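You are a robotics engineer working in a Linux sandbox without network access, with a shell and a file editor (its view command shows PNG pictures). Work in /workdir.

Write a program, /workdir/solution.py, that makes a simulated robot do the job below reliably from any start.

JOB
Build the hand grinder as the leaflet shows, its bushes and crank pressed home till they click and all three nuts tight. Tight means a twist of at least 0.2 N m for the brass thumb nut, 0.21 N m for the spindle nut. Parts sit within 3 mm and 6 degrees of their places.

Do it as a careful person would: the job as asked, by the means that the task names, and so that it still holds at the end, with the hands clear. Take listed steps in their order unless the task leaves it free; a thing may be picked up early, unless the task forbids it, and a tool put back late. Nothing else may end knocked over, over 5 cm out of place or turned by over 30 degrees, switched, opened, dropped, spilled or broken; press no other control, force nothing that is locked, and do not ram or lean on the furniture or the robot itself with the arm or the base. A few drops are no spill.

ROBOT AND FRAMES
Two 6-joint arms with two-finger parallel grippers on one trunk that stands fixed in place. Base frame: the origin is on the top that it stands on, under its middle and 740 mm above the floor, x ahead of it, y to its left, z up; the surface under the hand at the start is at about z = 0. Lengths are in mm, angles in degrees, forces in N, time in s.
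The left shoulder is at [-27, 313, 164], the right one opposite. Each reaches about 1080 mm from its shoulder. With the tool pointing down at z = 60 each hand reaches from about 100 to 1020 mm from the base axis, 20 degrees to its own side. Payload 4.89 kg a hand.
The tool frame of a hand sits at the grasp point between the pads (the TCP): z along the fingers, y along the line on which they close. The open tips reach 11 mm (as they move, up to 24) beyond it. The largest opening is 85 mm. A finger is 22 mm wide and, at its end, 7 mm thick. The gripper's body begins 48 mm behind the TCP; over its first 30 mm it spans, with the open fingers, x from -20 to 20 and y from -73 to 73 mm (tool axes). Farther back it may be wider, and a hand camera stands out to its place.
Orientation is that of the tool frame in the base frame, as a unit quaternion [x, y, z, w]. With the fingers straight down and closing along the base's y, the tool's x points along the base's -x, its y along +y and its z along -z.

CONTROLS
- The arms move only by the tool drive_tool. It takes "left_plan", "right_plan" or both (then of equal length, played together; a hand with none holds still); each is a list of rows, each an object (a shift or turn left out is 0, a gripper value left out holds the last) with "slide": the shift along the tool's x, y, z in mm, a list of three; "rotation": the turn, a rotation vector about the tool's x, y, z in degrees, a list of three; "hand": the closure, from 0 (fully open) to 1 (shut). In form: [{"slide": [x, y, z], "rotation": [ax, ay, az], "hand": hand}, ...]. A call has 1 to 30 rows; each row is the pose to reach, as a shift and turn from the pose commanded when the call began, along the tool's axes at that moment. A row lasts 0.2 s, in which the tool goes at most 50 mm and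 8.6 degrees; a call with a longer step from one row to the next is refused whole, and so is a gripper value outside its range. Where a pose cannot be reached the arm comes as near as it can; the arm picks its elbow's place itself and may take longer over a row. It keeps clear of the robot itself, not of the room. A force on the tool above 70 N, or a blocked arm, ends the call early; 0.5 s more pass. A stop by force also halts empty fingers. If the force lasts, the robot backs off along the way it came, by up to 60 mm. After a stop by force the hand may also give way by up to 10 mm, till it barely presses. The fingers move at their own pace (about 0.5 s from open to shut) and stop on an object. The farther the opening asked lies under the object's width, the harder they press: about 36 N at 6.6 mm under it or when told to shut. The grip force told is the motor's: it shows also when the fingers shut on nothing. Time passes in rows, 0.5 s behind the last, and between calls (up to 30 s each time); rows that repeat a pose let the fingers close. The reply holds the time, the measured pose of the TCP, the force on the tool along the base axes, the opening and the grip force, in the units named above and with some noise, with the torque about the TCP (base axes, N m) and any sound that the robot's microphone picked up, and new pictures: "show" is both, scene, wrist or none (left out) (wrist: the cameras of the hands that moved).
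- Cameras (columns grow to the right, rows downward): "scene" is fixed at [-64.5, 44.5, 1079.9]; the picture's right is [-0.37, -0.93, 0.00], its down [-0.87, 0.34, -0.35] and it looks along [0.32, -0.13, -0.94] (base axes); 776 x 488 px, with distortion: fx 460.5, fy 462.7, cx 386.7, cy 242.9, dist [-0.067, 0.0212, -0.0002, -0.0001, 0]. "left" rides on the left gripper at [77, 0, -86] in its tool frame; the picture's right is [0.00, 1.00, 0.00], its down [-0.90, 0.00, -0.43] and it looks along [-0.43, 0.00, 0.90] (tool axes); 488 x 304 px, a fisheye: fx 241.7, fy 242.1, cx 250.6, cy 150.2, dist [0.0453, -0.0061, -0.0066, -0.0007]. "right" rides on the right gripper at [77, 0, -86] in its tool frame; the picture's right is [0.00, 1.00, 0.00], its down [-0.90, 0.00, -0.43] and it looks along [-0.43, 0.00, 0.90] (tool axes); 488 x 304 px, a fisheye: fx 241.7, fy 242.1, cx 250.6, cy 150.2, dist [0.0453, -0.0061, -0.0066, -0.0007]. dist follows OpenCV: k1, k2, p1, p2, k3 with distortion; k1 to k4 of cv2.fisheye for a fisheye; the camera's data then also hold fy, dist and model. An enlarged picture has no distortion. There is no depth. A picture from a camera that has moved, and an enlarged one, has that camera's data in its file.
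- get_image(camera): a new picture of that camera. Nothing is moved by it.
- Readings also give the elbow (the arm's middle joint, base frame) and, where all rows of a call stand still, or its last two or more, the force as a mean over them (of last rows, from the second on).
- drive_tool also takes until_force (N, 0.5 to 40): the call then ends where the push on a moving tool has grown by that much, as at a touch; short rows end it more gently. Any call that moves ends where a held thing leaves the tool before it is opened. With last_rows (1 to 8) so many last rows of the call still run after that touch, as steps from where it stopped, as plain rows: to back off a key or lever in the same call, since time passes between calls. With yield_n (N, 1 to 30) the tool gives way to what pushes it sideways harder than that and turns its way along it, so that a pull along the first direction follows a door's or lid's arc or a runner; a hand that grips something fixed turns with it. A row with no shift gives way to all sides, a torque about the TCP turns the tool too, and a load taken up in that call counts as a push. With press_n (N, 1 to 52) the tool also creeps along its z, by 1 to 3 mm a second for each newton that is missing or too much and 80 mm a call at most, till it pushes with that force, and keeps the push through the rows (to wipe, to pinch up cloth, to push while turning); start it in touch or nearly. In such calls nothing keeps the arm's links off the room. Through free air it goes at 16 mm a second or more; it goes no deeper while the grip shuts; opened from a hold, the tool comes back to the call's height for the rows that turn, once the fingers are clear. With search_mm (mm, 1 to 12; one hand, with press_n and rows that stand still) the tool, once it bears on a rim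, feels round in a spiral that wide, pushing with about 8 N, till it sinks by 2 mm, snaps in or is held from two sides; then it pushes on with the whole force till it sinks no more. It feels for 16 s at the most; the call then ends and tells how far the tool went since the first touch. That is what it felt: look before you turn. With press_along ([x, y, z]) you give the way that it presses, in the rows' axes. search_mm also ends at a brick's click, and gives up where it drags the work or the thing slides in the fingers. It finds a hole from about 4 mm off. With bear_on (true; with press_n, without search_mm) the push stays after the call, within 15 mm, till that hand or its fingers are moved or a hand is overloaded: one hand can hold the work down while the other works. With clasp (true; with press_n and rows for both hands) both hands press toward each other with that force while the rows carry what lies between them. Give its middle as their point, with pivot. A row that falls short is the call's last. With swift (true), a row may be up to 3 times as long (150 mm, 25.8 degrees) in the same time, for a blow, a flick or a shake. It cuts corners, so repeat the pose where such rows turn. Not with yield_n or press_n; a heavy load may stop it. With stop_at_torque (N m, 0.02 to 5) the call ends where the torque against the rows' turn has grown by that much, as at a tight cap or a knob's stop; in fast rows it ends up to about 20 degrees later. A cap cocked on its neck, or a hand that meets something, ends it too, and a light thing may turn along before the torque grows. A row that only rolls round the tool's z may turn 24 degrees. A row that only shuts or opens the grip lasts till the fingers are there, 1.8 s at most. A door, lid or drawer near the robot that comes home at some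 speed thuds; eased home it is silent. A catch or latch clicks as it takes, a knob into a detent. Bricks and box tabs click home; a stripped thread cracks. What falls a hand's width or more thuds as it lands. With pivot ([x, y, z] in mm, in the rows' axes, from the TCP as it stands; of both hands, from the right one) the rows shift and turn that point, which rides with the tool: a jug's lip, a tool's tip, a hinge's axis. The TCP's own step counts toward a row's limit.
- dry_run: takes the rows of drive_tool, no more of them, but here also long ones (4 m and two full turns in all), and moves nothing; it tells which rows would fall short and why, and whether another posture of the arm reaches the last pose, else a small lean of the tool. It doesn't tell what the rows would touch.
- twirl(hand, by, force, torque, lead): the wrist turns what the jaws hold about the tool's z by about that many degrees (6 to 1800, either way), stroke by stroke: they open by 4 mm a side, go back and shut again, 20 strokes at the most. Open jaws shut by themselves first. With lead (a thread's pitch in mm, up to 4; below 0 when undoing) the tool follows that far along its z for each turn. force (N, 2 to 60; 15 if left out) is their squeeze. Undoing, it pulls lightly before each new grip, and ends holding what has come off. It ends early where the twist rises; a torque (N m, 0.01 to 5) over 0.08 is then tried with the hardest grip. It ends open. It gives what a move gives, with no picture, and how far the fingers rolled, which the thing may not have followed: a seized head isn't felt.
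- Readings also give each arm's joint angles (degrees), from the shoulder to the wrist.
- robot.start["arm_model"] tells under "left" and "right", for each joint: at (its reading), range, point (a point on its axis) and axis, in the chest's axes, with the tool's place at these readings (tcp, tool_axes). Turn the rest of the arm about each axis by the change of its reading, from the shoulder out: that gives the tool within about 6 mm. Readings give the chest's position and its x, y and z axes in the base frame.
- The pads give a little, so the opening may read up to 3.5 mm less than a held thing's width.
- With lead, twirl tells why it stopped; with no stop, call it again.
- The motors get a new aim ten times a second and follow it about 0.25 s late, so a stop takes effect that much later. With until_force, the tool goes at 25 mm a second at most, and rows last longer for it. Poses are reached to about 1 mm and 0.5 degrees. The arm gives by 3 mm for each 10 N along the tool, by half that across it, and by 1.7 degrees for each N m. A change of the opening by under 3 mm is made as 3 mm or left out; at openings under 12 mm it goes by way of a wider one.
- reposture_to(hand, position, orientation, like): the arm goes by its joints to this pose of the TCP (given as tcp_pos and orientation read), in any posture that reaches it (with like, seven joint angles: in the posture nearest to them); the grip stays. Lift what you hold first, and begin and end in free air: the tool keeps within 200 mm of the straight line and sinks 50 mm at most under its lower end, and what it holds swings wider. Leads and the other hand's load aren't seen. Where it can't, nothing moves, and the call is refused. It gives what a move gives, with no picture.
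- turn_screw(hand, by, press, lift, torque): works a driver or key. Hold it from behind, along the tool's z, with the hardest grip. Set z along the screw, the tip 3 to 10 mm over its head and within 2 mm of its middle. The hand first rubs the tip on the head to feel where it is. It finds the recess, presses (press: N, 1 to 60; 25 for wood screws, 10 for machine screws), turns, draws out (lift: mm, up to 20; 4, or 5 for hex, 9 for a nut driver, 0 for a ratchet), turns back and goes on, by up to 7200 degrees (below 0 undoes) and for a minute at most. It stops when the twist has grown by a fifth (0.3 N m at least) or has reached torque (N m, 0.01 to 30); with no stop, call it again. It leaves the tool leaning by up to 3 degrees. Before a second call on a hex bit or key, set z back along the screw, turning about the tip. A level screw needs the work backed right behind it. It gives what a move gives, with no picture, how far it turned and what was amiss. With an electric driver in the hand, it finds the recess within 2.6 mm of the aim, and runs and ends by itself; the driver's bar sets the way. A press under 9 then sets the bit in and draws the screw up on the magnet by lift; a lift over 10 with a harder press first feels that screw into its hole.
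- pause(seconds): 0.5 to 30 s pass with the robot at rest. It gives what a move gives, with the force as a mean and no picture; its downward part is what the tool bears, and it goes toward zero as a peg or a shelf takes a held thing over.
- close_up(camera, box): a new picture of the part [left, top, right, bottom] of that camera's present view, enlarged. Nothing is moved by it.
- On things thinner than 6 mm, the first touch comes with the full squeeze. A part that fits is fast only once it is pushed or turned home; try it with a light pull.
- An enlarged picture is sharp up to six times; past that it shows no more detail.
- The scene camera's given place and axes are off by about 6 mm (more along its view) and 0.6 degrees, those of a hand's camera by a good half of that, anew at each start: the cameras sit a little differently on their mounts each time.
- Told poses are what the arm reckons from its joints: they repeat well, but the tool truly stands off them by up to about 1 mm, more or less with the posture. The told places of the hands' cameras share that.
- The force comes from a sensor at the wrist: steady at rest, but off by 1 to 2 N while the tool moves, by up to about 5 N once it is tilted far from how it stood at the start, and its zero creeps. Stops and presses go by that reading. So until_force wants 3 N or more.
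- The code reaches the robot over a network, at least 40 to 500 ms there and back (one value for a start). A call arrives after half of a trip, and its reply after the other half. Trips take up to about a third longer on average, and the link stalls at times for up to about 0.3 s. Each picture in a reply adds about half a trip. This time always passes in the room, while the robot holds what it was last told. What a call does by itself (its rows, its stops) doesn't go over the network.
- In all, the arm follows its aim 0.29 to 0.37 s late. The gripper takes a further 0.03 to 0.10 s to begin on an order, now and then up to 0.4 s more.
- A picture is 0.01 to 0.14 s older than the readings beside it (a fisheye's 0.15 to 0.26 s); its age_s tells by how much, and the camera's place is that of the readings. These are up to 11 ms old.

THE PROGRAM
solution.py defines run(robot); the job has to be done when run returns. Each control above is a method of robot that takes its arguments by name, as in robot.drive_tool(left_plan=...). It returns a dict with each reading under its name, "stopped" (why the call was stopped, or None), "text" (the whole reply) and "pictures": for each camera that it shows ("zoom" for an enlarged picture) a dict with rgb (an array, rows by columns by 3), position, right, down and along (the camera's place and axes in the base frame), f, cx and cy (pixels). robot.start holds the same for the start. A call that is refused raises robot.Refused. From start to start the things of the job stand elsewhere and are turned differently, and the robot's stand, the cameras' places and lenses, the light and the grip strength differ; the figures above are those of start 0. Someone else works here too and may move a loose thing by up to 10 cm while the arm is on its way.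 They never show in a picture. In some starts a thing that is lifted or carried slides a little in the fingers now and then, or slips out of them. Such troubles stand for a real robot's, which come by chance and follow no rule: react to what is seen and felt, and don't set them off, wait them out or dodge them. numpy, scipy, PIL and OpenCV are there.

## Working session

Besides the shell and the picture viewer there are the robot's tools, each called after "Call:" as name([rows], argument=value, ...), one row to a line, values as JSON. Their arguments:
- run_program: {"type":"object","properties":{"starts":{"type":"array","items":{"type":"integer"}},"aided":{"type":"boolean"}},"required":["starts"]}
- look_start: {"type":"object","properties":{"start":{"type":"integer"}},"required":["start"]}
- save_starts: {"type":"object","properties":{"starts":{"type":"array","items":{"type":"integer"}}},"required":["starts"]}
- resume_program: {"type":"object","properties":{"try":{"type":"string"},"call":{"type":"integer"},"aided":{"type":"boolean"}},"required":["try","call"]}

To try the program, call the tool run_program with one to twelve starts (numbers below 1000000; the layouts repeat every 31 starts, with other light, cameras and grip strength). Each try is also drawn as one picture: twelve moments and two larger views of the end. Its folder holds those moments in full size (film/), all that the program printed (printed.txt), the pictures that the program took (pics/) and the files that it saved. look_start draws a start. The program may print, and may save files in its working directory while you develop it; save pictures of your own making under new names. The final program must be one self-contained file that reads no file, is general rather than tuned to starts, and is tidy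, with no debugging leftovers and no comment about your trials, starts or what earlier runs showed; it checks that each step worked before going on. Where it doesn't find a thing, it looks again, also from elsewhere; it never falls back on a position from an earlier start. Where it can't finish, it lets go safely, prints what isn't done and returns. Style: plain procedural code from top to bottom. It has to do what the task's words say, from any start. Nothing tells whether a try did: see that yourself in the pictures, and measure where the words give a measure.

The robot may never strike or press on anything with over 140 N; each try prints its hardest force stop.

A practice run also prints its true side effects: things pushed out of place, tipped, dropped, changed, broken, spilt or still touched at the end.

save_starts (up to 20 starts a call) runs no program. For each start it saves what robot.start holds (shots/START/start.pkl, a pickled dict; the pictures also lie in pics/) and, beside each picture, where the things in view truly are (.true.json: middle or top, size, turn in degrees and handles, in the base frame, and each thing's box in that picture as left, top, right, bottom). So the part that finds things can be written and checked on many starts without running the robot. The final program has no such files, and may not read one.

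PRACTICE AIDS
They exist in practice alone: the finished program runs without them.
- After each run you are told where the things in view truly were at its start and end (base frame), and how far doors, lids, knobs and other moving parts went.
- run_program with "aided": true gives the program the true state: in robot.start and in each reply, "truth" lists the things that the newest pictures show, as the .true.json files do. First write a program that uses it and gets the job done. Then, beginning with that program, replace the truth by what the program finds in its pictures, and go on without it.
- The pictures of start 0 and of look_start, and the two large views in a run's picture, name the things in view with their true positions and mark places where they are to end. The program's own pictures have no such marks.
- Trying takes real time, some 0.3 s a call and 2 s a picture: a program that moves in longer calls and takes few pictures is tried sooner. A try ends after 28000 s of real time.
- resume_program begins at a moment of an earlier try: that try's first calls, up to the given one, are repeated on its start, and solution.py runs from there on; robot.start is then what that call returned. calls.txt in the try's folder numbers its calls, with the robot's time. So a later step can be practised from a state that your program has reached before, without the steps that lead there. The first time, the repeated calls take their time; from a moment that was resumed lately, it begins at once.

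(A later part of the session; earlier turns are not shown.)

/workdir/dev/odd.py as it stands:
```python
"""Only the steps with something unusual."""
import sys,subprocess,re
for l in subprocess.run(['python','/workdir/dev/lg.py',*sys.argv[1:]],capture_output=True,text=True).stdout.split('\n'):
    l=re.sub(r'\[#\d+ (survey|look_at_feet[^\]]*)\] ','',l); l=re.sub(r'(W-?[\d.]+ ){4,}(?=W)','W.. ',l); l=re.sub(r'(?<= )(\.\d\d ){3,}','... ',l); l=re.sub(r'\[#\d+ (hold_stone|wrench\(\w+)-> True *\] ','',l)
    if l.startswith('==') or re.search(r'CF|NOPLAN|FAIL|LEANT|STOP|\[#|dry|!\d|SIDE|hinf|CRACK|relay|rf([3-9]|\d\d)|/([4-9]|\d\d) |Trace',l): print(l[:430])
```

```bash
cd /workdir; python dev/odd.py 059_start{157,168,177,179,180,181,182,183,184,185,210,211} | cut -c1-300; grep "leant" runs/059_start211/log.txt | cut -c1-300
```

```text
== 059_start157
!1 
#144 242s bush : .85 CT.91 Rc74 .84 .85 rf1/1 s13.4 .87 NOSIDE rf0/0 s2.1 ... h2.12 snap 
#219 333s double gear : ... CT.89 Rc49p12 .42 TAKEFAIL#231 ... CT.91 Rc71p12 .41 TAKEFAIL#243 ... CT.87 Rc91p12 .75 .85 rf0/1 s10.3 w w ... h-0.19 
== 059_start168
.80 [#86 shift_bed() -> True bed(228.9,-161.0,-0.0 t0.0 y-81)s0.86] 
#217 491s bush : .85 CT.90 Lc71 .84 .83 rf1/1 s13.3 .84 .79 SIDE rf0/0 s12.1 ... h1.98 snap 
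#278 614s pinion : ... CT.74/t98.0 Rc163p76 ... SIDE rf5/2 s-0.2 ... h-0.38 
== 059_start177
#129 227s bush : .86 CT.93 Lc70 .85 .83 rf3/0 s0.8 ... h1.63 snap 
#206 349s pinion : ... CT.75 Lc26 .74 .81 rf17/9 .78 SIDE rf9/1 s16.2 .80 NOSIDE rf13/0 s16.6 w s15.8 w w w w .83 NOSIDE rf1/2 s15.7 w w w w .83 NOSIDE rf0/0 s15.3 w w w w [#281 insert -> None  cpu7] [#281 set_down(left 72 [48])] rf0/0 s-2.1 ... CF.32 <pinion 164.8,51.5,0.0 #297> ... CT.73/t98.5 [#2
#570 1086s thumb nut : .87 CT.93 Rc69p12 .91 STOP#589(['stopped in row 4 (right hand): the held thing left the tool; the commanded pose is now t) [#589 DROP thumb nut(257.5,-463.6,23.7 t0.0 y-0)s0.93 low 24 from bed 424] [#593 restock([257, -464, 31] 130 [thumb nut])] [#608 recover -> None []] .91 C
#853 1887s tool rest : [#853 restock([319, -49, 0] 900 [tool rest])] !6 .82 CT.80/t74.6 NOPLAN NOPLAN NOPLAN Rc142p118 Rc142p118(relay) .80 [#960 set_down(right 32 [48])] rf0/0 s2.2 .84 CT.87/t84.8 Lc129p38 ... SIDE rf1/0 s5.3 w w w w .74 .80 SIDE rf2/0 s3.1 w w w w .74 .79 SIDE rf2/0 s0.3 ... h0.36
== 059_start179
!1 dry !1 dry !2 dry !1 dry !1 !1 .82 [#109 shift_bed() -> True bed(278.2,275.9,0.0 t0.0 y-108)s0.88] ... CT.61 Lc49p12 Lc49p12(relay) dry [#123 can_carry(pinion(188.4,495.2,0.1 t0.0 y0)s0.61 plan[left c49 w8 b64 pitch12 tool(194.7,500.7,89.3 t168.0 y41)]] TAKEFAIL#123 ... CT.44 Lc76p12 Lc76p12(rela
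#335 637s bush : .85 CT.69 Lc81p12 .88 dry .83 !1 rf0/1 s2.3 ... h3.14 snap 
#370 694s pinion : ... CT.81/t101.0 Lc144p50 .65 .82 NOSIDE rf8/4 s16.6 .82 NOSIDE rf1/1 s16.5 w s-2.0 ... h-0.49 
#440 825s pillar : .84 CT.60 Lc45 .88 .78 rf2/1 s36.5 w w w w .78 NOSIDE rf1/2 s-1.3 ... h-0.37 
#485 920s pillar : .88 CT.68 Lc52 .89 .83 rf3/1 s29.8 w w w w ... h-1.29 
#549 1056s bridge : .94 CT.83 Lc47 .93 STOP#568(['stopped in row 7 (left hand): the held thing left the tool; the commanded pose is now th) [#568 insert RAISED Slipped] [#568 DROP bridge(304.3,103.1,25.5 t0.2 y-22)s0.83 low 25 from bed 183] [#572 restock([304, 103, 30] 130 [bridge])] [#582 recover -
#682 1446s thumb nut : .92 CT.95 Lc57 .92 STOP#706(['stopped in row 9 (left hand): the held thing left the tool; the commanded pose is now th) [#706 insert RAISED Slipped] [#706 DROP thumb nut(395.2,53.2,22.1 t0.3 y10)s0.95 low 22 from bed 260] [#710 restock([395, 53, 29] 130 [thumb nut])] [#717 rec
#1002 2353s tool rest : .83 CT.70 Lc41 .82 .78 rf3/1 s-1.9 ... h0.42 
== 059_start180
.71 ... CT.74 Rc85p25 Rc85p25(relay) .69 [#106 set_down(right 40 [48])] rf1/1 s0.9 [#115 clear_shoulders() -> True  cpu35] !1 
#227 431s bush : .83 !1 CT.92 Rc89p12 .87 .87 rf2/2 s0.9 ... h1.28 snap 
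#301 553s double gear : ... CF.72/t26.5 <double gear 570.3,493.6,1.5 #310> ... CF.78/t30.9 <double gear 564.5,522.9,2.1 #310> ... CF.58/t180.0 <spindle nut 548.6,476.5,15.0 #310> ... CF0.37/t107.1 <double gear 11.9,-647.4,35.2 #321> [#321 restock([60, -663, 32] 130)] ... CF.51/t122.1 <double gear 53
#563 1032s bridge : .96 CT.88 Rc124p38 .94 .87 NOSIDE rf0/0 s0.5 ... h-0.13 
#594 1087s thumb nut : .90 !1 CT.91 Rc50 .90 .85 rf0/1 s7.4 ... h6.39 ... h6.55 T T T T! W0.19 W0.25 W0.4 ... h-0.92 
#922 2101s crank : ... CF.65 <crank 494.4,-291.8,0.0 #929> ... CF.48 <crank 495.2,-272.0,0.0 #929> [#929 restock([193, 1, -1] 900 [crank])] ... CF.44 <crank 496.9,-269.6,-0.0 #1005> ... CT.70/t21.1 Rc57p12 .72 .79 rf0/0 s1.6 ... h1.27 snap 
== 059_start181
.76 CT.69 Lc63p25 Lc63p25(relay) .78 [#105 set_down(left 64 [48])] rf0/0 s0.0 [#114 clear_shoulders() -> True  cpu13] 
#539 1217s thumb nut : .85 CT.83 Rc116p38 ... SIDE rf1/0 s6.4 ... h8.88 ... h7.16 T T T T W.. W0.33 ... h-0.64 
#802 2109s tool rest : .83 CT.70 Rc42 dry dry [#819 can_carry(tool rest(408.9,-435.3,0.1 t0.0 y-65)s0.70 plan[right c42 w40 b32 pitch0 tool(408.9,-435.3,94.8 t180] TAKEFAIL#819 .86 CT.72 Rc64 dry dry [#831 can_carry(tool rest(409.2,-435.1,-0.0 t0.0 y115)s0.72 plan[right c64 w40 b32 pitch0 tool(409.2
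== 059_start182
#91 131s bush : ... CT.54 Rc74 .05 TAKEFAIL#106 .87 CT.93 Lc79p12 .87 .87 rf0/1 s2.3 ... h2.38 snap 
#190 312s bush : ... CF1.39 <bush 178.1,-49.4,22.0 #197> [#197 restock([206, -50, 11] 130)] .87 CT.74 Rc73 .89 .83 rf1/1 s1.9 ... h2.24 snap 
#239 374s pinion : .78 CT.68 Rc28 dry dry dry dry dry [#254 can_carry(pinion(231.3,-246.0,0.1 t0.0 y-0)s0.68 plan[right c28 w8 b72 pitch0 tool(231.3,-246.0,87.6 t180.0 y-] TAKEFAIL#254 .76 CT.81 Lc48p12 .79 .88 rf1/0 s-0.2 ... h0.23 
#628 1273s flange : .75 CT.84 Rc111p25 dry dry dry dry .89 dry dry !1 !1 .82 rf0/1 s-0.0 ... h7.61 ... h1.48 
== 059_start183
!1 
#222 443s double gear : ... CT.89 Rc37 .45 TAKEFAIL#238 ... CT.90 Lc50p12 .74 .83 rf3/3 s10.7 w w ... h0.59 
#305 621s pillar : ... CF.62/t107.3 <pillar 639.9,439.8,20.9 #316> ... CF.58 <tool rest 623.3,492.9,0.0 #316> [#316 restock([675, 456, 9] 130)] [#323 restock([284, -47, 0] 900 [pillar])] .86 CT.73 Rc40 .93 .87 rf2/1 s-1.2 ... h0.01 
#846 2155s tool rest : .83 CT.64 Rc43 .89 .80 rf5/0 NOSIDE rf5/0 s-1.4 ... h0.10 
== 059_start184
#161 260s bush : .81 CT.92 Lc72 .82 .81 rf0/1 s13.1 .80 .80 SIDE rf0/0 s1.8 ... h2.37 snap 
#278 431s pillar : ... CF.58/t89.7 <pillar 648.9,501.3,9.7 #288> ... CF.58/t180.0 <tool rest 645.4,528.9,83.8 #288> [#288 restock([295, 0, 0] 900 [pillar])] .86 CT.72 Rc41 .94 .82 rf2/1 s-1.7 ... h-0.05 
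#406 668s pillar : ... CF.62/t78.2 <pillar 739.7,-324.0,8.8 #412> [#412 restock([718, -302, 9] 130)] .83 CT.71 Rc42 .94 .86 rf4/1 s30.5 w w w w ... h-0.79 
#522 855s thumb nut : .92 CT.92 Lc53 .91 STOP#543(['stopped in row 4 (left hand): the held thing left the tool; the commanded pose is now th) [#543 DROP thumb nut(198.9,0.6,23.8 t0.1 y-0)s0.92 low 24 from bed 96] [#547 restock([199, 1, 31] 130 [thumb nut])] !1 [#572 recover -> None [] cpu6] .91 CT.8
#626 1172s thumb nut : .90 CT.95 Rc119p38 dry [#642 can_carry(thumb nut(153.7,-362.4,-0.0 t0.0 y-0)s0.95 plan[right c119 w26.6 b32 pitch38 tool(159.3,-359.2,29.7 ] TAKEFAIL#642 .90 CT.94 Rc142p38 dry [#653 can_carry(thumb nut(153.4,-362.7,0.0 t0.0 y-0)s0.94 plan[right c142 w26.6 b32 pitch38 tool(159
== 059_start185
#91 132s bush : .87 CT.93 Lc69 .88 STOP#110(['stopped in row 14 (left hand): the held thing left the tool; the commanded pose is now t) [#110 insert RAISED Slipped] [#110 DROP bush(318.2,-86.2,61.5 t0.4 y-21)s0.93 low 61 from bed 46] ... hinf ... hinf ... hinf [#123 sits(left bush(318.2,-86.2,61.5 t
#220 366s bush : [#220 restock([323, -41, 0] 900 [bush])] .90 CT.88 Rc86 .88 .87 rf0/1 s1.8 ... h2.35 snap 
#810 1529s flange : .88 CT.79 Rc66 .88 thud [#832 insert RAISED Slipped] [#832 DROP flange(356.1,-131.9,137.9 t0.1 y74)s0.79 low 138 from bed 97] [#836 restock([356, -132, 142] 130 [flange])] [#856 recover -> None [('steel flange', [394.0, -189.0, 17.0], 69)] cpu3] ... CT.60/t69.5 Rc178p62 ... SIDE 
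== 059_start210
dry dry !1 dry !1 !1 .79 [#108 shift_bed() -> True bed(277.0,281.7,0.0 t0.0 y-108)s0.85] ... CT.53 Lc49p12 Lc49p12(relay) dry [#126 can_carry(pinion(188.3,495.1,0.1 t0.0 y-0)s0.53 plan[left c49 w8 b64 pitch12 tool(194.3,501.0,89.3 t168.0 y44)] TAKEFAIL#126 ... CT.53 Lc71p12 Lc71p12(relay) dry [#141 
#311 544s bush : .85 CT.92 Rc76 .07 TAKEFAIL#331 ... CF1.47 <bush 93.3,107.2,22.0 #340> [#340 restock([98, 136, 11] 130)] .86 CT.88 Lc81p12 .88 STOP#370(['stopped in row 5 (left hand): the held thing left the tool; the commanded pose is now th) [#370 insert RAISED Slipped] [#370 DROP bush(176.2,270.
#495 822s pillar : .80 CT.66 Rc42 .89 .78 rf3/1 s-1.6 ... h-0.14 
#532 888s pillar : [#532 restock([273, 287, 0] 900 [pillar])] ... CT.52 Rc45 .90 .80 rf0/0 s0.2 ... h0.11 
#682 1152s bridge : .87 CT.84 Lc47 .94 .83 rf3/0 s-1.0 ... h-0.12 
#714 1209s thumb nut : .90 CT.93 Rc49 .89 STOP#736(['stopped in row 6 (right hand): the held thing left the tool; the commanded pose is now t) [#736 insert RAISED Slipped] [#736 DROP thumb nut(304.9,-54.2,21.9 t0.3 y18)s0.93 low 22 from bed 342] [#740 restock([305, -54, 29] 130 [thumb nut])] [#750 r
#1021 1969s flange : .85 CT.81 Lc205p50 TAKEFAIL#1033 !1 .85 CT.82 Rc132p12 .90 .71 rf0/1 s-0.1 ... h0.45 
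== 059_start211
LEANT#33 ... CF.24 <crank 182.6,-394.8,0.0 #92> [#92 restock([211, -383, 48] 130)] [#101 clear_shoulders() -> True  cpu4] 
#143 233s bush : .89 CT.74 Lc79 TAKEFAIL#150 !1 .83 CT.75 Rc85 .45 TAKEFAIL#168 .84 CT.92 Lc103 .85 .53 rf1/1 s13.0 .81 .71 SIDE rf1/2 s1.8 ... h2.64 snap 
#460 788s bridge : .90 CT.88 Rc128p38 .93 .62 !1 .83 SIDE rf1/0 s2.7 w w w w .79 NOSIDE rf2/0 s-0.6 ... h-0.56 
#511 905s thumb nut : .88 !1 CT.93 Rc49 .85 .72 rf0/0 s7.0 ... h7.26 ... h7.11 T T T T! W.. W0.24 ... h-0.72 
#927 2000s tool rest : ... CF.51 <tool rest 54.0,13.4,22.0 #939> ... CF.51 <tool rest 54.0,13.7,22.0 #939> .84 CT.72 Rc41 .86 .79 rf1/0 s0.1 ... h0.28 
#971 2076s crank : ... CT.74/t90.6 NOPLAN NOPLAN NOPLAN Rc74p104 Rc74p104(relay) .47 [#989 set_down(right 40 [48])] rf3/3 s-1.6 ... CT.64/t87.9 NOPLAN Lc170p76 Lc170p76(relay) .60 [#1017 set_down(left 32 [48])] rf1/1 s0.2 ... CT.71/t21.5 Lc76p12 .64 .72 rf1/1 s2.1 ... h0.83 snap 
[33 56s]   drive_tool right {} p=[144.9, -703.3, 348.0] F=[0.4, 1.1, -0.4] T=[-0.13, 0.08, 0.08] gap=85.1 ['the right upper arm leant on something, up to 44 N'] 
```

```bash
cd /workdir; grep -h "'stroke'\|wrench(" runs/059_start211/log.txt | tail -15 | sed -e 's/drive_tool//' | cut -c1-150; echo; grep -h "'stroke'\|wrench(" runs/059_start168/log.txt | sed -n 1,80p | grep -o "T=\[.*\] gap\|wrench" | awk -F'[],]' '{printf "%s", $3}'; echo; grep -h "'stroke'" runs/059_start168/log.txt | sed -n 1p | cut -c1-200
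```

```text
[734 1516s]   wrench(left (194.2,91.5,112.4 t180.0 y134) 26.60 112.30) -> True [('grinder bed', [185.0, 0.0, 49.0], -90.0), ('pinion spindle', [194.0,
[899 1957s]     left {'stroke': 6.0} p=[194.0, -45.3, 147.0] F=[1.8, -1.5, 2.6] T=[0.18, 0.18, -0.01] gap=30.3 [] 
[900 1958s]     left {'stroke': 6.0} p=[194.1, -45.5, 147.0] F=[2.2, -1.9, 2.2] T=[0.13, 0.09, 0.01] gap=30.3 [] 
[901 1960s]     left {'stroke': 6.0} p=[194.2, -45.0, 147.0] F=[3.9, -4.7, 2.2] T=[0.1, 0.15, 0.03] gap=30.3 [] 
[902 1961s]     left {'stroke': 6.0} p=[194.1, -45.1, 147.0] F=[4.8, -3.1, 2.2] T=[0.16, 0.21, 0.04] gap=30.3 [] 
[903 1962s]     left {'stroke': 6.0} p=[194.1, -45.2, 146.9] F=[4.8, -3.2, 2.1] T=[0.11, 0.11, 0.05] gap=30.0 [] 
[907 1970s]     left {'stroke': 6.0} p=[193.9, -45.2, 147.0] F=[2.1, -1.9, 2.6] T=[0.21, 0.15, 0.09] gap=30.0 [] 
[908 1971s]     left {'stroke': 6.0} p=[194.0, -45.1, 147.0] F=[1.4, -4.1, 2.3] T=[0.12, 0.23, 0.08] gap=30.0 [] 
[909 1972s]     left {'stroke': 6.0} p=[194.0, -45.3, 147.0] F=[1.9, -2.0, 2.5] T=[0.18, 0.13, 0.1] gap=30.0 [] 
[910 1974s]     left {'stroke': 6.0} p=[193.9, -45.1, 147.0] F=[3.2, -4.9, 2.1] T=[0.09, 0.18, 0.16] gap=30.0 [] 
[911 1975s]     left {'stroke': 6.0} p=[194.2, -45.2, 146.9] F=[1.0, -4.0, 2.1] T=[0.0, 0.12, 0.17] gap=30.0 [] 
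[915 1982s]     left {'stroke': 6.0} p=[193.7, -45.0, 146.6] F=[3.9, -3.4, -0.2] T=[0.17, 0.12, 0.18] gap=30.0 [] 
[916 1983s]     left {'stroke': 6.0} p=[193.9, -45.1, 146.6] F=[2.3, -2.5, -0.5] T=[0.2, 0.14, 0.13] gap=30.0 [] 
[917 1984s]     left {'stroke': 6.0} p=[193.8, -45.1, 146.6] F=[4.4, -3.6, -0.1] T=[0.14, 0.17, 0.22] gap=30.0 [] 
[919 1986s]   wrench(left (194.1,-45.3,147.1 t180.0 y-135) 30.60 147.05) -> True [('grinder bed', [185.0, 0.0, 49.0], -90.0), ('pinion spindle', [194.

 -0.02 -0.01 -0.04 -0.03 -0.05 -0.02 0.0 -0.01 -0.02 0.01 -0.02 -0.01 -0.03 -0.01 -0.01 -0.02 -0.02 -0.02 -0.06 -0.04 -0.01 -0.02 -0.03 -0.02 0.0 -0.02 0.0 -0.03 -0.02 -0.01 -0.07 -0.01 -0.03 -0.01 0.01 -0.03 -0.03 -0.02 0.0 -0.01 -0.02 -0.05 -0.03 -0.06 -0.06 0.01 0.02 0.0 -0.02 0.01 0.0 0.01 -0.02 0.0 0.0 0.02 -0.04 -0.03 -0.02 0.0 0.01 0.0 0.04 0.03 0.06 0.08 0.09 0.15 0.16 0.24 0.18 0.11 0.03 0.11 0.23 0.01 0.12 -0.15 0.24
[531 1262s]    drive_tool right {'stroke': 6.0} p=[239.3, -259.2, 112.5] F=[0.0, -0.9, 0.6] T=[0.09, -0.02, -0.02] gap=26.8 [] 
```

```bash
cd /workdir; cat solution.py | head; wc -l src/*.py; grep -n "look_at_feet ->" runs/059_start211/log.txt | cut -c1-600; cat src/70_steps.py
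```

```text
import sys; sys.path.insert(0,'/workdir/dev')
import drv
def run(robot): drv.run(robot)
   196 src/10_shapes.py
   101 src/20_arm.py
   154 src/30_fit.py
   359 src/40_move.py
    90 src/50_measure.py
   283 src/52_find.py
    98 src/54_room.py
   323 src/56_watch.py
   200 src/60_grasp.py
   558 src/70_steps.py
    37 src/90_run.py
  2399 total
4:[8 6s] look_at_feet -> 4views stone(409.1,-414.0,0.0 t0.0 y-10)s0.86 bush(101.9,147.0,0.0 t0.0 y-8)s0.94 bush(170.5,323.1,0.0 t0.0 y-8)s0.92 bush(52.5,75.7,0.0 t0.0 y-12)s0.48 double gear(-17.8,205.1,0.0 t0.0 y-12)s0.98 pillar(271.2,-252.9,24.0 t0.0 y-5)s0.63 pillar(299.3,-200.6,24.0 t0.0 y10)s0.50 cpu4 


# ------------------------------------------------------------------ the steps of the leaflet
# A seat tells how deep a part goes in, how much of that is left to press or screw, how far the part
# is turned to and fro to ease it in, and the turns that it may have on the bed.

SEATS = {
    "bush": (14, 13, 0, ANY), "pinion": (17, 0, 6, ANY), "double gear": (17, 0, 8, ANY), "drive gear": (17, 0, 8, ANY),
    "pillar": (83, 0, 6, ANY), "bridge": (61, 0, 0.3, (0, 180)), "thumb nut": (17, 7.5, 0, ANY),
    "flange": (49, 0, 6, ANY), "stone": (41, 0, 6, ANY), "tool rest": (47, 0, 1, (0, 180)),
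    "crank": (15, 13, 0, (180,)), "spindle nut": (17, 7.5, 0, ANY),
}
STEPS = [
    ("bush", (46, 0, 15)), ("bush", (0, 0, 15)), ("bush", (-46, 0, 15)), ("pinion", (46, 0, 20.2)),
    ("double gear", (0, 0, 20.2)), ("pillar", (92, 0, 14.4)), ("pillar", (-92, 0, 14.4)),
    ("drive gear", (-46, 0, 20.2)), ("bridge", (0, 0, 70.6)), ("thumb nut", (92, 0, 80.8)),
    ("thumb nut", (-92, 0, 80.8)), ("flange", (46, 0, 83)), ("stone", (46, 0, 91)), ("flange", (46, 0, 107.3)),
    ("spindle nut", (46, 0, 115.3)), ("tool rest", (46, -44, 14.6)), ("crank", (-46, 0, 98)),
]
TO_DO = []
FIRM, TIGHT = 0.235, 0.32  # N m: a nut is done once it has felt firm three times, or tight once
LEAD, STROKE = 1.25, 30.0


def can_carry(robot, part, plan):
    """Whether the robot has nothing against the way that a part is to go once it is gripped."""
    hand, ends, rise, tool = plan["hand"], plan["ends"], plan["rise"], part["pose"] @ plan["grip"]
    lifted, load = frame(plan["lift"]) @ tool, (part, inverse(plan["grip"]))
    if reachable(robot, hand, [tool, lifted]):
        for _, k in islice(ranked(hand, ends, plan["width"] + 7, standing(part), plan["back"], rise), 5):
            poses = route(hand, lifted, raised(ends[k], rise), plan["width"], load)
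            if poses is None or reachable(robot, hand, [lifted, *poses, ends[k]]):
                return True
    return False


def take(robot, part, plan):
    """Grips a part as planned, if it is still there; tells whether the hand holds it."""
    hand, width = plan["hand"], plan["width"]
    arm, part["pose"] = ARMS[hand], plan["pose"]
    make_way(robot, hand, [part["pose"][:3, 3], plan["seats"][0][:3, 3]])
    if not is_calibrated(hand):
        calibrate(robot, hand, part)
    set_gap(robot, hand, plan["gap"])
    if not travel(robot, hand, backed(part["pose"] @ plan["grip"], plan["back"])) or not can_carry(robot, part, plan):
        return False
    middle, radius = bulk(part)
    give = (1.5, 1.5, 0.1, 0.01, 0.01, 0.01 if part["name"] in ROUND else 1.5)
    if measure([look(robot, hand, middle, radius + 10)], part, 3, give) < 0.45:
        part["pose"] = plan["pose"]
        return False
    goal = part["pose"] @ plan["grip"]
    go_straight(robot, hand, backed(goal, plan["back"] - 12))
    if not go_straight(robot, hand, goal, 5, until_force=8) or apart(arm["tool"], goal)[0] < 1.5:
        set_gap(robot, hand, 0, 4)
        if -5 < arm["gap"] - width < 2.5:
            arm["load"] = part, inverse(arm["tool"]) @ part["pose"]
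            return True
    let_go(robot, hand, plan["gap"], plan["back"])
    return False


def let_go(robot, hand, gap, back):
    arm = ARMS[hand]
    arm["load"] = None
    set_gap(robot, hand, gap)
    go_straight(robot, hand, backed(arm["aim"], back), 15)


def refit_load(robot, hand, side_views=()):
    """Sees how the part sits in the fingers, in which it may have slid; tells whether that is clear."""
    arm = ARMS[hand]
    part, axes = arm["load"][0], arm["tool"][:3, :3]
    middle, radius = bulk(part)
    views = [*side_views, look(robot, hand, middle, radius + 15)]
    shape, others, fits = part["shape"], neighbours(part), []
    for reach, turn in ((0, 0), (24, 0), (24, -10), (24, 10), (24, -22), (24, 22), (24, -36), (24, 36)):
        pose = arm["tool"] @ frame((0, 0, 15), (0, turn, 0)) @ frame((0, 0, -15)) @ arm["load"][1]
        give = (3, 0.6, 3, 0.3, 8, 1) if reach else (1, 0.6, 0.4, 0.3, 1, 1)
        part["pose"] = slide_to_edges(views[0], shape, pose, axes.T[[0, 2]], reach, others) if reach else pose
        for _ in range(2):
            read_teeth(views, part, others)
            part["pose"] = fit(views, shape, part["pose"], np.array(give), axes, others)
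        agreed = np.mean([support(view, shape, part["pose"], others) for view in views])
        fits.append((agreed - 0.025 * bool(reach) - abs(turn) / 500, part["pose"]))
        if len(fits) > 1 and max(agreed for agreed, _ in fits) > 0.75:
            break
    agreed, part["pose"] = max(fits, key=lambda fitted: fitted[0])
    read_teeth(views, part, others)
    arm["load"] = part, inverse(arm["tool"]) @ part["pose"]
    return agreed > 0.35


def locate_bed(robot, hand, spot):
    """Measures the bed anew from where the hand is; gives the view, or None if the bed isn't there."""
    bed, other = named("bed")[0], ARMS[OTHER[hand]]
    view, before = look(robot, hand, spot, 110), bed["pose"]
    view["blockers"] += [(hand_shape(other["gap"]) + WRIST_SHAPE, other["tool"])] * bool(other["load"])
    for reach in (0, 14):
        bed["pose"] = raised(before, -before[2, 3])
        if measure([view], bed, reach, (2, 2, 0.3, 0.01, 0.01, 1.5)) > 0.45:
            return view
    bed["pose"] = before
    return None


def look_from_side(robot, hand):
    """A view of a hand's load from the other hand, set right by the bed in it; in a list that may be empty."""
    arm, bed = ARMS[hand], named("bed")[0]
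    part, known_pose = arm["load"][0], bed["pose"]
    middle, points = bulk(part)[0], apply(arm["load"][1], part_skin(part["name"])[::3])

    def worth(tool):
        eye = (inverse(arm["tool"]) @ tool @ CAMERA_MOUNT)[:3, 3]
        shown = ~hidden(hand_shape(arm["gap"]) + WRIST_SHAPE, points, eye)
        return shown.mean() ** 2 * size(np.cross(eye, CAMERA_MOUNT[:3, 3])) / size(eye) ** 1.5

    tools = [viewpoint(middle, far, yaw, slant, 14)
             for far, yaw, slant in product((240, 320), range(0, 360, 20), (65, 45))]
    view = (go_to_one(robot, OTHER[hand], sorted(tools, key=worth, reverse=True))
            and locate_bed(robot, OTHER[hand], middle * (1, 1, 0.7)))
    make_way(robot, hand, [middle])
    if not view:
        return []
    view["pose"], bed["pose"] = known_pose @ inverse(bed["pose"]) @ view["pose"], known_pose
    return [view]


def seek_bed(robot):
    """Finds the bed again after it has been moved."""
    bed = named("bed")[0]
    views = watch(robot, bench_points(bed["pose"][:3, 3], 200, 40), 380, least=3)
    found = find_bed(views)
    if not found:
        raise Trouble("the bed isn't found")
    bed["pose"] = found["pose"]
    measure(views, bed, 6, (4, 4, 0.1, 0.01, 0.01, 4))


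def bring(robot, hand, seats, back, rise):
    """Carries the load to above one of the seats; gives that seat's number, or None."""
    arm = ARMS[hand]
    tools = [seat @ inverse(arm["load"][1]) for seat in seats]
    for _, k in islice(ranked(hand, tools, arm["gap"] + 6, standing(), back, rise), 5):
        if travel(robot, hand, raised(tools[k], rise)):
            return k
    return None


def sink(robot, hand, goal, force):
    """Lowers the load toward the goal till it bears on something; gives how much of the way is left."""
    arm = ARMS[hand]
    go_straight(robot, hand, raised(goal, min(arm["aim"][2, 3] - goal[2, 3], 12)), 4.5, until_force=force) \
        or go_straight(robot, hand, raised(goal, -2.5), 3, until_force=force)
    return arm["tool"][2, 3] - goal[2, 3]


def set_down(robot, hand, back, places):
    """Puts the load down on the first of these places that can be reached, and lets go of it."""
    arm = ARMS[hand]

    def feasible(place):
        return raised(place, max(4 - lowest(place @ inverse(arm["load"][1]), arm["gap"]), 0))

    k = bring(robot, hand, [feasible(place) for place in places], back, 30)
    if k is None:
        return False
    refit_load(robot, hand)
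    goal = feasible(places[k]) @ inverse(arm["load"][1])
    go_straight(robot, hand, raised(goal, 12), 15)
    sink(robot, hand, goal, 4)
    let_go(robot, hand, arm["gap"] + 12, back)
    return True


def insert(robot, hand, place, back):
    """Lowers the load into its place on the bed and eases it in; gives the seat, or None if it isn't in."""
    arm, bed = ARMS[hand], named("bed")[0]
    part = arm["load"][0]
    depth, rest, wiggle, turns = SEATS[part["name"]]
    depth = min(depth, 131 - place[2])
    seats = [frame(place, (0, 0, turn)) for turn in turns]
    for attempt in range(4):
        k = bring(robot, hand, [bed["pose"] @ seat for seat in seats], back, depth + 12)
        if k is None:
            return None
        if not locate_bed(robot, hand, apply(bed["pose"], place)):
            seek_bed(robot)
            continue
        held = arm["load"][1]
        if attempt or tilt_of(arm["tool"]) < 150 or not refit_load(robot, hand) or max(apart(held, arm["load"][1])) > 5:
            arm["load"], part["pose"] = (part, held), arm["tool"] @ held
            if not refit_load(robot, hand, look_from_side(robot, hand)):
                continue
        goal = bed["pose"] @ seats[k] @ inverse(arm["load"][1])
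        if arm_room(hand, goal) < 0 or hand_points(goal, arm["gap"])[:, 2].min() < 1:
            continue
        go_straight(robot, hand, raised(goal, max(depth + 4, arm["aim"][2, 3] - goal[2, 3] - 8)), 15)
        left = sink(robot, hand, goal, 4 if "nut" in part["name"] else 8)
        if attempt and left > depth - 1:
            drive(robot, hand, [{}] * 3, press_n=8, search_mm=4, press_along=(-arm["aim"][2, :3]).tolist())
            goal[:2, 3] = arm["aim"][:2, 3]
            left = sink(robot, hand, goal, 4)
        for push in (4, 6, 8, 10):
            if left < rest + 1.2 or left > depth - 1:
                break
            axis = apply(bed["pose"], place)
            poses = [frame(axis, (0, 0, wiggle * share * push / 4)) @ frame(-axis) @ arm["aim"]
                     for share in (0.35, 0.7, 0.35, 0, -0.35, -0.7, -0.35, 0, 0, 0)]
            drive(robot, hand, rows_to(hand, poses), press_n=push, press_along=(-arm["aim"][2, :3]).tolist())
            left = arm["tool"][2, 3] - goal[2, 3]
        threadless = "nut" in part["name"] and left < 2
        if left < min(rest + 2, depth - 1) and not threadless:
            return seats[k]
        go_straight(robot, hand, raised(goal, depth + 12), 8)
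        if threadless:
            arm["load"] = part, arm["load"][1] @ upside_down(part["name"])
            part["pose"] = arm["tool"] @ arm["load"][1]
            return None
    return None


def height_over(robot, hand, part, seat):
    """How far above its seat a part stands in the hand's view; infinite if it isn't there, nan if the bed isn't."""
    bed, before = named("bed")[0], part["pose"]
    view = locate_bed(robot, hand, apply(bed["pose"] @ seat, top_of(part["name"]) / 2 * UP))
    if not view:
        return np.nan
    place, fits = bed["pose"] @ seat, []
    for rise in (1, 8, 15):
        part["pose"] = slide_to_edges(view, part["shape"], raised(place, rise), [UP, 0 * UP], 4, neighbours(part))
        give = (0.3, 0.3, 2, 0.5, 0.5, 0.01 if part["name"] in ROUND else 3)
        fits.append((measure([view], part, 0, give), part["pose"]))
    agreed, pose = max(fits, key=lambda fitted: fitted[0])
    part["pose"] = pose if agreed > 0.45 else before
    return pose[2, 3] - place[2, 3] if agreed > 0.45 else np.inf


def sits(robot, hand, part, seat, limit, views=1):
    """Whether so many views, from up to three sides, show a part no higher than the limit above its seat."""
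    heights = np.zeros(0)
    for turn in (70, 140, 70, 140, None):
        heights = np.append(heights, height_over(robot, hand, part, seat))
        if (heights < limit).sum() == views:
            return True
        if len(heights) == 2 and np.isnan(heights).all():
            seek_bed(robot)
            make_way(robot, hand, [named("bed")[0]["pose"][:3, 3]])
        spot = apply(named("bed")[0]["pose"] @ seat, top_of(part["name"]) / 2 * UP)
        yaw = heading(-ARMS[hand]["aim"][:2, 0])
        if turn is None or (~np.isnan(heights)).sum() == 3 or not go_to_one(robot, hand, [
                viewpoint(spot, far, yaw + side * more, slant, 14)
                for slant, far, more, side in product((40, 25), (200, 260), (turn, 105), (1, -1))]):
            return False


def stand_over(robot, tools, gap, things, back):
    """Brings a hand, opened so far, to behind the best of these poses; gives the hand and the pose."""
    spots = [tools[0][:3, 3]]
    options = [(cost + effort(hand, tools[k]) / 2, hand, tools[k]) for hand in SIDE if is_calibrated(hand)
               for cost, k in islice(ranked(hand, tools, gap, things, back, back, parking(OTHER[hand], spots)[0]), 8)]
    for _, hand, tool in sorted(options, key=lambda option: option[0])[:8]:
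        make_way(robot, hand, spots)
        set_gap(robot, hand, gap)
        if travel(robot, hand, backed(tool, back)):
            return hand, tool
    raise Trouble("no hand gets to its place")


def press_home(robot, part, seat):
    """Presses a bush or the crank into its seat with the shut fingers; tells whether it clicked home."""
    for force in (35, 45):
        place = named("bed")[0]["pose"] @ seat
        tools = [pointing_down(place[:3, 3] + (22 + tip_reach(0)) * UP, yaw) for yaw in ANY]
        hand, tool = stand_over(robot, tools, 0, standing(part), max(part["pose"][2, 3] - place[2, 3], 0) + 8)
        reply = drive(robot, hand, [{}] * 12, press_n=force)
        high = ARMS[hand]["tool"][2, 3] - tool[2, 3]
        go_straight(robot, hand, raised(tool, 40))
        if abs(high) < (2.5 if "heard" in reply["text"] else 0.9 if force > 40 else 0):
            return True
    return False


def twirl_down(robot, hand, lowest_tool, squeeze):
    """Spins the nut between the fingers till it resists or sinks no more; tells whether the hand kept its axis."""
    arm, start = ARMS[hand], ARMS[hand]["tool"]
    for _ in range(8):
        before = arm["tool"][2, 3]
        turn = float(np.clip((before - lowest_tool) * 360 / LEAD, 180, 600))
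        told = take_readings(robot.twirl(hand=hand, by=turn, force=squeeze, torque=TIGHT, lead=LEAD))["text"]
        arm["aim"] = arm["tool"]
        if size((arm["tool"] - start)[:2, 3]) > 3:
            return False
        if "stopped" in told or before - arm["tool"][2, 3] < 0.3 or arm["tool"][2, 3] < lowest_tool + 0.3:
            break
    return True


def between_arms(hand, tool, other):
    """The least distance between the links of an arm and the links and the hand of the other."""
    mine, others = links(hand, posture(hand, tool)), links(OTHER[hand], posture(OTHER[hand], other))
    others = np.vstack([others, np.c_[hand_points(other, 60)[::12], np.zeros(len(hand_skin(60)[::12]))]])
    return (cdist(mine[:, :3], others[:, :3]) - mine[:, 3:] - others[:, 3]).min()


def stone_holds(nut, gap, step):
    """Ways for a hand to turn the nut while the other grips the stone from the side: hand and both poses."""
    stone, things, options = named("bed")[0]["pose"] @ frame(dict(STEPS)["stone"]), standing(), []
    strokes = [frame(turn=(0, 0, turn)) for turn in np.linspace(0, STROKE, 4)]
    for hand in filter(is_calibrated, SIDE):
        holder, away, holds = OTHER[hand], parking(OTHER[hand], [stone[:3, 3]])[0], []
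        tools = [tool for tool in (nut @ frame(turn=(0, 0, yaw)) for yaw in ANY)
                 if min(arm_room(hand, pose, away) for pose in (tool, tool @ strokes[-1], backed(tool, 130))) > 0]
        for yaw, pitch in product(range(0, 360, step), (-76, -69, -62, -55, 76, 90)) if tools else ():
            side = stone @ frame(turn=(0, 0, yaw)) @ grip_pose(6, 56, pitch, 7.5)
            free = min(arm_room(holder, backed(side, far), backed(nut, 200)) for far in (0, 70))
            if free > 0:
                room = min(room_at(hand_points(backed(side, far), 68), 0, things) for far in (0, 20, 40, 70))
                holds += [(150 / (room + 1) + 150 / (free + 8), side)] if room > 1.5 else []
        for cost, side in sorted(holds, key=lambda option: option[0])[:20]:
            pairs = []
            for tool in tools:
                free = min(between_arms(hand, tool, side), between_arms(holder, side, tool), AMPLE + 10) - 10
                if free > 0 and min(arm_room(holder, backed(side, 70), backed(tool, 130)),
                                    arm_room(hand, backed(tool, 130), backed(side, 70))) > 0:
                    swept = [new_thing("hand", tool @ stroke, hand_shape(gap) + WRIST_SHAPE) for stroke in strokes]
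                    room = room_at(hand_points(side, 62), 0, swept)
                    pairs += [(cost + 150 / room + 150 / (free + 8), hand, tool, side)] if room > 3 else []
            options += sorted(pairs, key=lambda option: option[0])[:1]
    return [option[1:] for option in sorted(options, key=lambda option: option[0])]


def hold_stone(robot, hand, tool, side):
    """Brings a hand to above the nut and lets the other grip the stone; tells whether it holds it."""
    holder = OTHER[hand]
    make_way(robot, hand, [tool[:3, 3]])
    set_gap(robot, holder, 68)
    if not (travel(robot, hand, backed(tool, 130)) and travel(robot, holder, backed(side, 70))
            and reachable(robot, holder, line(ARMS[holder]["aim"], side, 10))):
        return False
    go_straight(robot, holder, backed(side, 50))
    if not go_straight(robot, holder, side, 5, until_force=8):
        set_gap(robot, holder, 0, 4)
        if abs(ARMS[holder]["gap"] - 55) < 4 and reachable(robot, hand, line(ARMS[hand]["aim"], tool, 10)):
            return True
    let_go(robot, holder, 68, 70)
    return False


def wrench(robot, hand, tool, width, lowest_tool):
    """Turns the nut in short strokes and feels the twist along each; tells whether it is tight."""
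    arm, firm = ARMS[hand], 0
    set_gap(robot, hand, width + 8)
    if go_straight(robot, hand, tool, 5, until_force=8):
        return False
    for _ in range(30 + int(max(tool[2, 3] - lowest_tool, 0) * 360 / STROKE / LEAD)):
        idle, steps = arm["twist"], 1 if arm["tool"][2, 3] > lowest_tool + 3 else 5
        set_gap(robot, hand, 0, 4)
        held = -5 < arm["gap"] - width < 2.5
        for _ in range(steps * held):
            turns = np.linspace(0, STROKE / steps, 6 // steps + 1)[1:].tolist()
            drive(robot, hand, [{"rotation": [0, 0, turn]} for turn in turns + turns[-1:] * 2])
            firm += (arm["twist"] - idle > FIRM) + 3 * (arm["twist"] - idle > TIGHT)
            if firm > 2:
                break
        set_gap(robot, hand, width + 8, 3)
        if firm > 2 or not held:
            return held
        down = STROKE * LEAD / 360 * bool(arm["tool"][2, 3] > lowest_tool)
        turns = np.linspace(0, -STROKE, 5)[1:].tolist()
        drive(robot, hand, [{"rotation": [0, 0, turn], "slide": [0, 0, down]} for turn in turns + turns[-1:] * 2])
    return False


def tighten_held(robot, part, seat, grip, width):
    """Tightens the nut on the spindle, which turns along unless its stone is held; gives the hand that did it."""
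    place = named("bed")[0]["pose"] @ seat
    nut = raised(place, max(part["pose"][2, 3] - place[2, 3], 0)) @ grip
    for hand, tool, side in (option for step in (10, 3) for option in stone_holds(nut, width + 8, step)[:5]):
        set_gap(robot, hand, width + 8)
        if hold_stone(robot, hand, tool, side):
            go_straight(robot, hand, backed(tool, 24), 15)
            tight = wrench(robot, hand, tool, width, (place @ grip)[2, 3])
            go_straight(robot, hand, backed(tool, 130), 15)
            let_go(robot, OTHER[hand], 68, 70)
            make_way(robot, hand, [place[:3, 3]])
            if tight:
                return hand
    raise Trouble("the spindle nut can't be tightened")


def tighten(robot, part, seat):
    """Screws a nut down; tells whether it is tight in its place."""
    width, bed = HOLDS[part["name"]][0]["width"], named("bed")[0]
    grip, on_spindle = grip_pose(8, width, 0), part["name"] == "spindle nut"
    lowest_tool = (seat @ grip)[2, 3] - 0.5
    for squeeze in (15, 22, 29, 36):
        place = raised(bed["pose"] @ seat, max(part["pose"][2, 3] - seat[2, 3], 0))
        tools = [place @ frame(turn=(0, 0, yaw)) @ grip for yaw in ANY]
        hand, tool = stand_over(robot, tools, width + 8, standing(part), 24)
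        if height_over(robot, hand, part, seat) < np.inf:
            tool = frame(part["pose"][:3, 3] - place[:3, 3]) @ tool
        go_straight(robot, hand, tool, 5, until_force=8)
        tight = twirl_down(robot, hand, lowest_tool, squeeze) and not on_spindle
        tight = tight and wrench(robot, hand, frame((ARMS[hand]["tool"] - tool)[:3, 3]) @ tool, width, lowest_tool)
        let_go(robot, hand, max(width + 8, ARMS[hand]["gap"]), 40)
        if on_spindle and sits(robot, hand, part, seat, 12):
            hand, tight = tighten_held(robot, part, seat, grip, width), True
        if sits(robot, hand, part, seat, 2.5 if tight else 12) == tight:
            return tight
    if sits(robot, hand, part, seat, 4):
        raise Trouble(f"the {part['name']} doesn't get tight")
    return False


def build_in(part, seat):
    """Makes a part one with the bed."""
    bed = named("bed")[0]
    for prism in part["shape"]:
        ends = np.sort(apply(seat, [(*prism["at"], prism["low"]), (*prism["at"], prism["high"])])[:, 2])
        bed["shape"].append({**prism, "at": apply(seat, (*prism["at"], 0))[:2], "low": ends[0], "high": ends[1],
                             "phase": prism["phase"] + heading(seat[:2, 0])})
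    bed.pop("ball", None)
    forget(part)


def recover(robot, hand, seats, gap):
    """Looks for the part that has slipped out of a hand; gives its seat if it has fallen into that."""
    arm, bed = ARMS[hand], named("bed")[0]
    part, arm["load"] = arm["load"][0], None
    print(f"The {part['name']} has slipped out of the fingers.")
    set_gap(robot, hand, gap)
    go_straight(robot, hand, backed(arm["aim"], 50), 15)
    for seat in sorted(seats, key=lambda seat: sum(apart(bed["pose"] @ seat, part["pose"])))[:1]:
        above = size((bed["pose"] @ seat - part["pose"])[:2, 3]) < 12
        if above and sits(robot, hand, part, seat, SEATS[part["name"]][1] + 2.8, views=2):
            return seat
    forget(part)
    go_straight(robot, hand, raised(arm["aim"], max(140 - lowest(arm["aim"], 0), 0)))
    set_gap(robot, hand, 85)
    for radius in (130, 320, 900):
        if any(found["name"] == part["name"] for found in restock(robot, bulk(part)[0], radius, [part["name"]])):
            break
    return None


def move_neighbour(robot, part):
    """Takes away the nearest of the loose parts that may keep the fingers from this one."""
    points = apply(part["pose"], part_skin(part["name"]))
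    near = [(room_at(points, 25, [other]), other) for other in standing(part) if other["name"] in SEATS]
    room, other = min(near, key=lambda pair: pair[0], default=(AMPLE, None))
    other = room < AMPLE and inspect(robot, other)
    if other:
        put_in(robot, other, None, [])


def put_in(robot, part, place, spoilt):
    """Takes a part to its place, if any, or else to a better spot on the bench; gives the seat that it is in."""
    name, bed = part["name"], named("bed")[0]
    depth, rest, _, turns = SEATS[name]
    seats = [frame(place, (0, 0, turn)) for turn in turns if place]
    forget_doubles(part)
    direct = place and plan_move(part, [bed["pose"] @ seat for seat in seats], min(depth, 131 - place[2]) + 12, spoilt)
    plan = direct or plan_relay(part, spoilt)
    if plan is None:
        spoilt[:] = [(hand, tool, far / 2) for hand, tool, far in spoilt if far > 10]
        if place:
            move_neighbour(robot, part)
        restock(robot, bulk(part)[0], 130)
        return None
    hand, back, source = plan["hand"], plan["back"], plan["pose"] @ plan["grip"]
    spoilt.append((hand, source, 20))
    try:
        if not take(robot, part, plan):
            return None
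        go_straight(robot, hand, frame(plan["lift"]) @ ARMS[hand]["aim"], 8)
        seat = insert(robot, hand, place, back) if direct else None
        if seat is not None:
            let_go(robot, hand, plan["width"] + 7, back + 10)
            return seat if sits(robot, hand, part, seat, rest + 2.8) else None
        places = free_places(part, resting(name, 180 * (part["pose"][2, 2] < -0.5), 0)) if direct else plan["seats"]
        if not set_down(robot, hand, back, places) and not set_down(robot, hand, back, [plan["pose"]]):
            if apart(ARMS[hand]["aim"], source)[0] > 70:
                raise Trouble(f"the {name} can't be put down")
            sink(robot, hand, source, 4)
            let_go(robot, hand, plan["gap"], back)
        return None
    except Slipped:
        spoilt.pop()
        return recover(robot, hand, seats, plan["width"] + 7)


def mount(robot, name, place):
    """Does one step: fetches a part, puts it in its place, makes it fast and checks it."""
    spoilt = []
    for _ in range(20):
        part = fetch(robot, name)
        seat = put_in(robot, part, place, spoilt)
        if seat is not None and (not SEATS[name][1] or (tighten if "nut" in name else press_home)(robot, part, seat)):
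            build_in(part, seat)
            return
        print(f"The {name} isn't in its place yet.")
    raise Trouble(f"the {name} doesn't go into its place")


# ------------------------------------------------------------------ making room for the shoulders


def shoulder_room(points):
    """How far points keep from the rings that the housings of the shoulders sweep."""
    out = np.array([np.linalg.norm((points - foot(hand))[:, :2], axis=1) for hand in SIDE])
    return np.hypot(out - HOUSING_ASIDE, points[:, 2] - SHOULDER).min() - HOUSING


def in_the_way():
    """The loose parts that keep an arm from swinging."""
    return [part for part in standing() if part["name"] in SEATS
            and shoulder_room(apply(part["pose"], part_skin(part["name"]))) < 0]


def clear_shoulders(robot):
    """Moves the loose parts that keep an arm from swinging to free spots; tells whether there were any."""
    spoilt, count = [], len(in_the_way())
    for attempt in range(3 * count):
        parts = in_the_way()
        part = parts and inspect(robot, parts[attempt % len(parts)])
        if any(part is other for other in in_the_way()):
            put_in(robot, part, None, spoilt)
    return count > 0


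def shift_bed(robot):
    """Slides the bed a little by its socket if the grinder would keep an arm from swinging; tells whether it did."""
    bed = named("bed")[0]
    grinder = np.vstack([apply(raised(frame(place, (0, 0, SEATS[name][3][0])), SEATS[name][1]), part_skin(name)[::3])
                         for name, place in STEPS if place[2] > 70])

    def room(move):
        beside = room_at(apply(bed["pose"] @ move, part_skin("bed")[::3]), 0, standing(bed) + [MAST, FEET])
        return min(shoulder_room(apply(bed["pose"] @ move, grinder)), beside - 3)

    if shoulder_room(apply(bed["pose"], grinder)) > 3:
        return False
    move = max((frame(shift, (0, 0, turn)) for shift in shift_grid(42, (0,), 7) for turn in (-20, 0, 20)),
               key=lambda move: room(move) - sum(apart(move, np.eye(4))) / 20)
    tools = [bed["pose"] @ frame((46, -44, 0), (0, 0, turn)) @ grip_pose(38, 22, pitch)
             for turn, pitch in product(range(0, 360, 90), (0, 25, -25))]
    hand, tool = stand_over(robot, tools, 36, standing(), 45)
    grip = inverse(bed["pose"]) @ tool
    if locate_bed(robot, hand, bed["pose"][:3, 3]):
        go_straight(robot, hand, backed(bed["pose"] @ grip, 32))
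        if not go_straight(robot, hand, bed["pose"] @ grip, 5, until_force=8):
            set_gap(robot, hand, 0, 4)
            go_straight(robot, hand, raised(bed["pose"] @ move @ grip, 2), 4, until_force=38)
            moved = ARMS[hand]["tool"] @ inverse(grip)
            bed["pose"] = frame(moved[:3, 3] * (1, 1, 0), (0, 0, heading(moved[:2, 0])))
        let_go(robot, hand, 36, 45)
    return True
```

```bash
cd /workdir; python dev/wr.py runs/059_* | cut -c1-260; cat dev/wr.py; grep -n "twist" src/*.py | cut -c1-200
```

```text
start157 ...R n7 max0.38 ok | .... n40 max0.28 ok | ..... n11 max0.32 ok   wall ['748']
start168 ... n79 max0.24 ok | .... n29 max0.28 ok | .... n14 max0.25 ok   wall ['740', '748']
start177 .... n6 max0.35 ok | ...R n5 max0.43 ok | ..... n11 max0.30 ok   wall ['748']
start179 ...R n9 max0.29 ok | ...R n8 max0.34 ok | .... n21 max0.32 ok   wall ['748', '748']
start180 ...R n3 max0.40 ok | ...R n1 max0.47 ok | ..... n9 max0.34 ok   wall ['648', '644']
start181 ...R n9 max0.33 ok | .... n7 max0.33 ok | ..... n13 max0.32 ok   wall ['704', '696']
start182 ...R n10 max0.34 ok | ....R n7 max0.32 ok | ..... n13 max0.30 ok   wall ['696']
start183 ...R n10 max0.32 ok | ...R n8 max0.31 ok | .... n25 max0.27 ok   wall ['748']
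start184 ...R n1 max0.40 ok | ....R n4 max0.49 ok | ..... n10 max0.36 ok   wall ['744']
start185 .... n28 max0.30 ok | .... n36 max0.35 ok | .... n40 max0.34 ok   wall ['752']
start210 ...R n2 max0.33 ok | .... n36 max0.38 ok | ....s n11 max0.30 ok   wall ['748', '748']
start211 ...R n7 max0.26 ok | ... n71 max0.35 ok | ..... n13 max0.22 ok   wall ['648', '648']
import sys,re,glob
for r in sys.argv[1:]:
    out=[];T=[];tw=''
    for l in open(r+'/log.txt'):
        if ' twirl ' in l: tw+='R' if 'rose' in l else 's' if 'stopped' in l else '.'
        if "'stroke'" in l: T.append(float(re.search(r"T=\[.*?, .*?, (.*?)\]",l)[1]))
        if 'twirl_down' in l and 'False' in l: tw+='WANDER'
        if ' wrench(' in l: out.append(f"{tw} n{len(T)} max{max(T or [0]):.2f} {'ok' if '-> True' in l else 'FAIL'}"); T=[];tw=''
    print(r[-8:],' | '.join(out), '  wall',re.findall(r"wall\((\d+)",open(r+'/log.txt').read()))
src/40_move.py:117:                       grip=reply[hand + "_grip_force"], twist=reply[hand + "_ft_torque"][2])
src/70_steps.py:351:    """Turns the nut in short strokes and feels the twist along each; tells whether it is tight."""
src/70_steps.py:357:        idle, steps = arm["twist"], 1 if arm["tool"][2, 3] > lowest_tool + 3 else 5
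src/70_steps.py:363:            firm += (arm["twist"] - idle > FIRM) + 3 * (arm["twist"] - idle > TIGHT)
```

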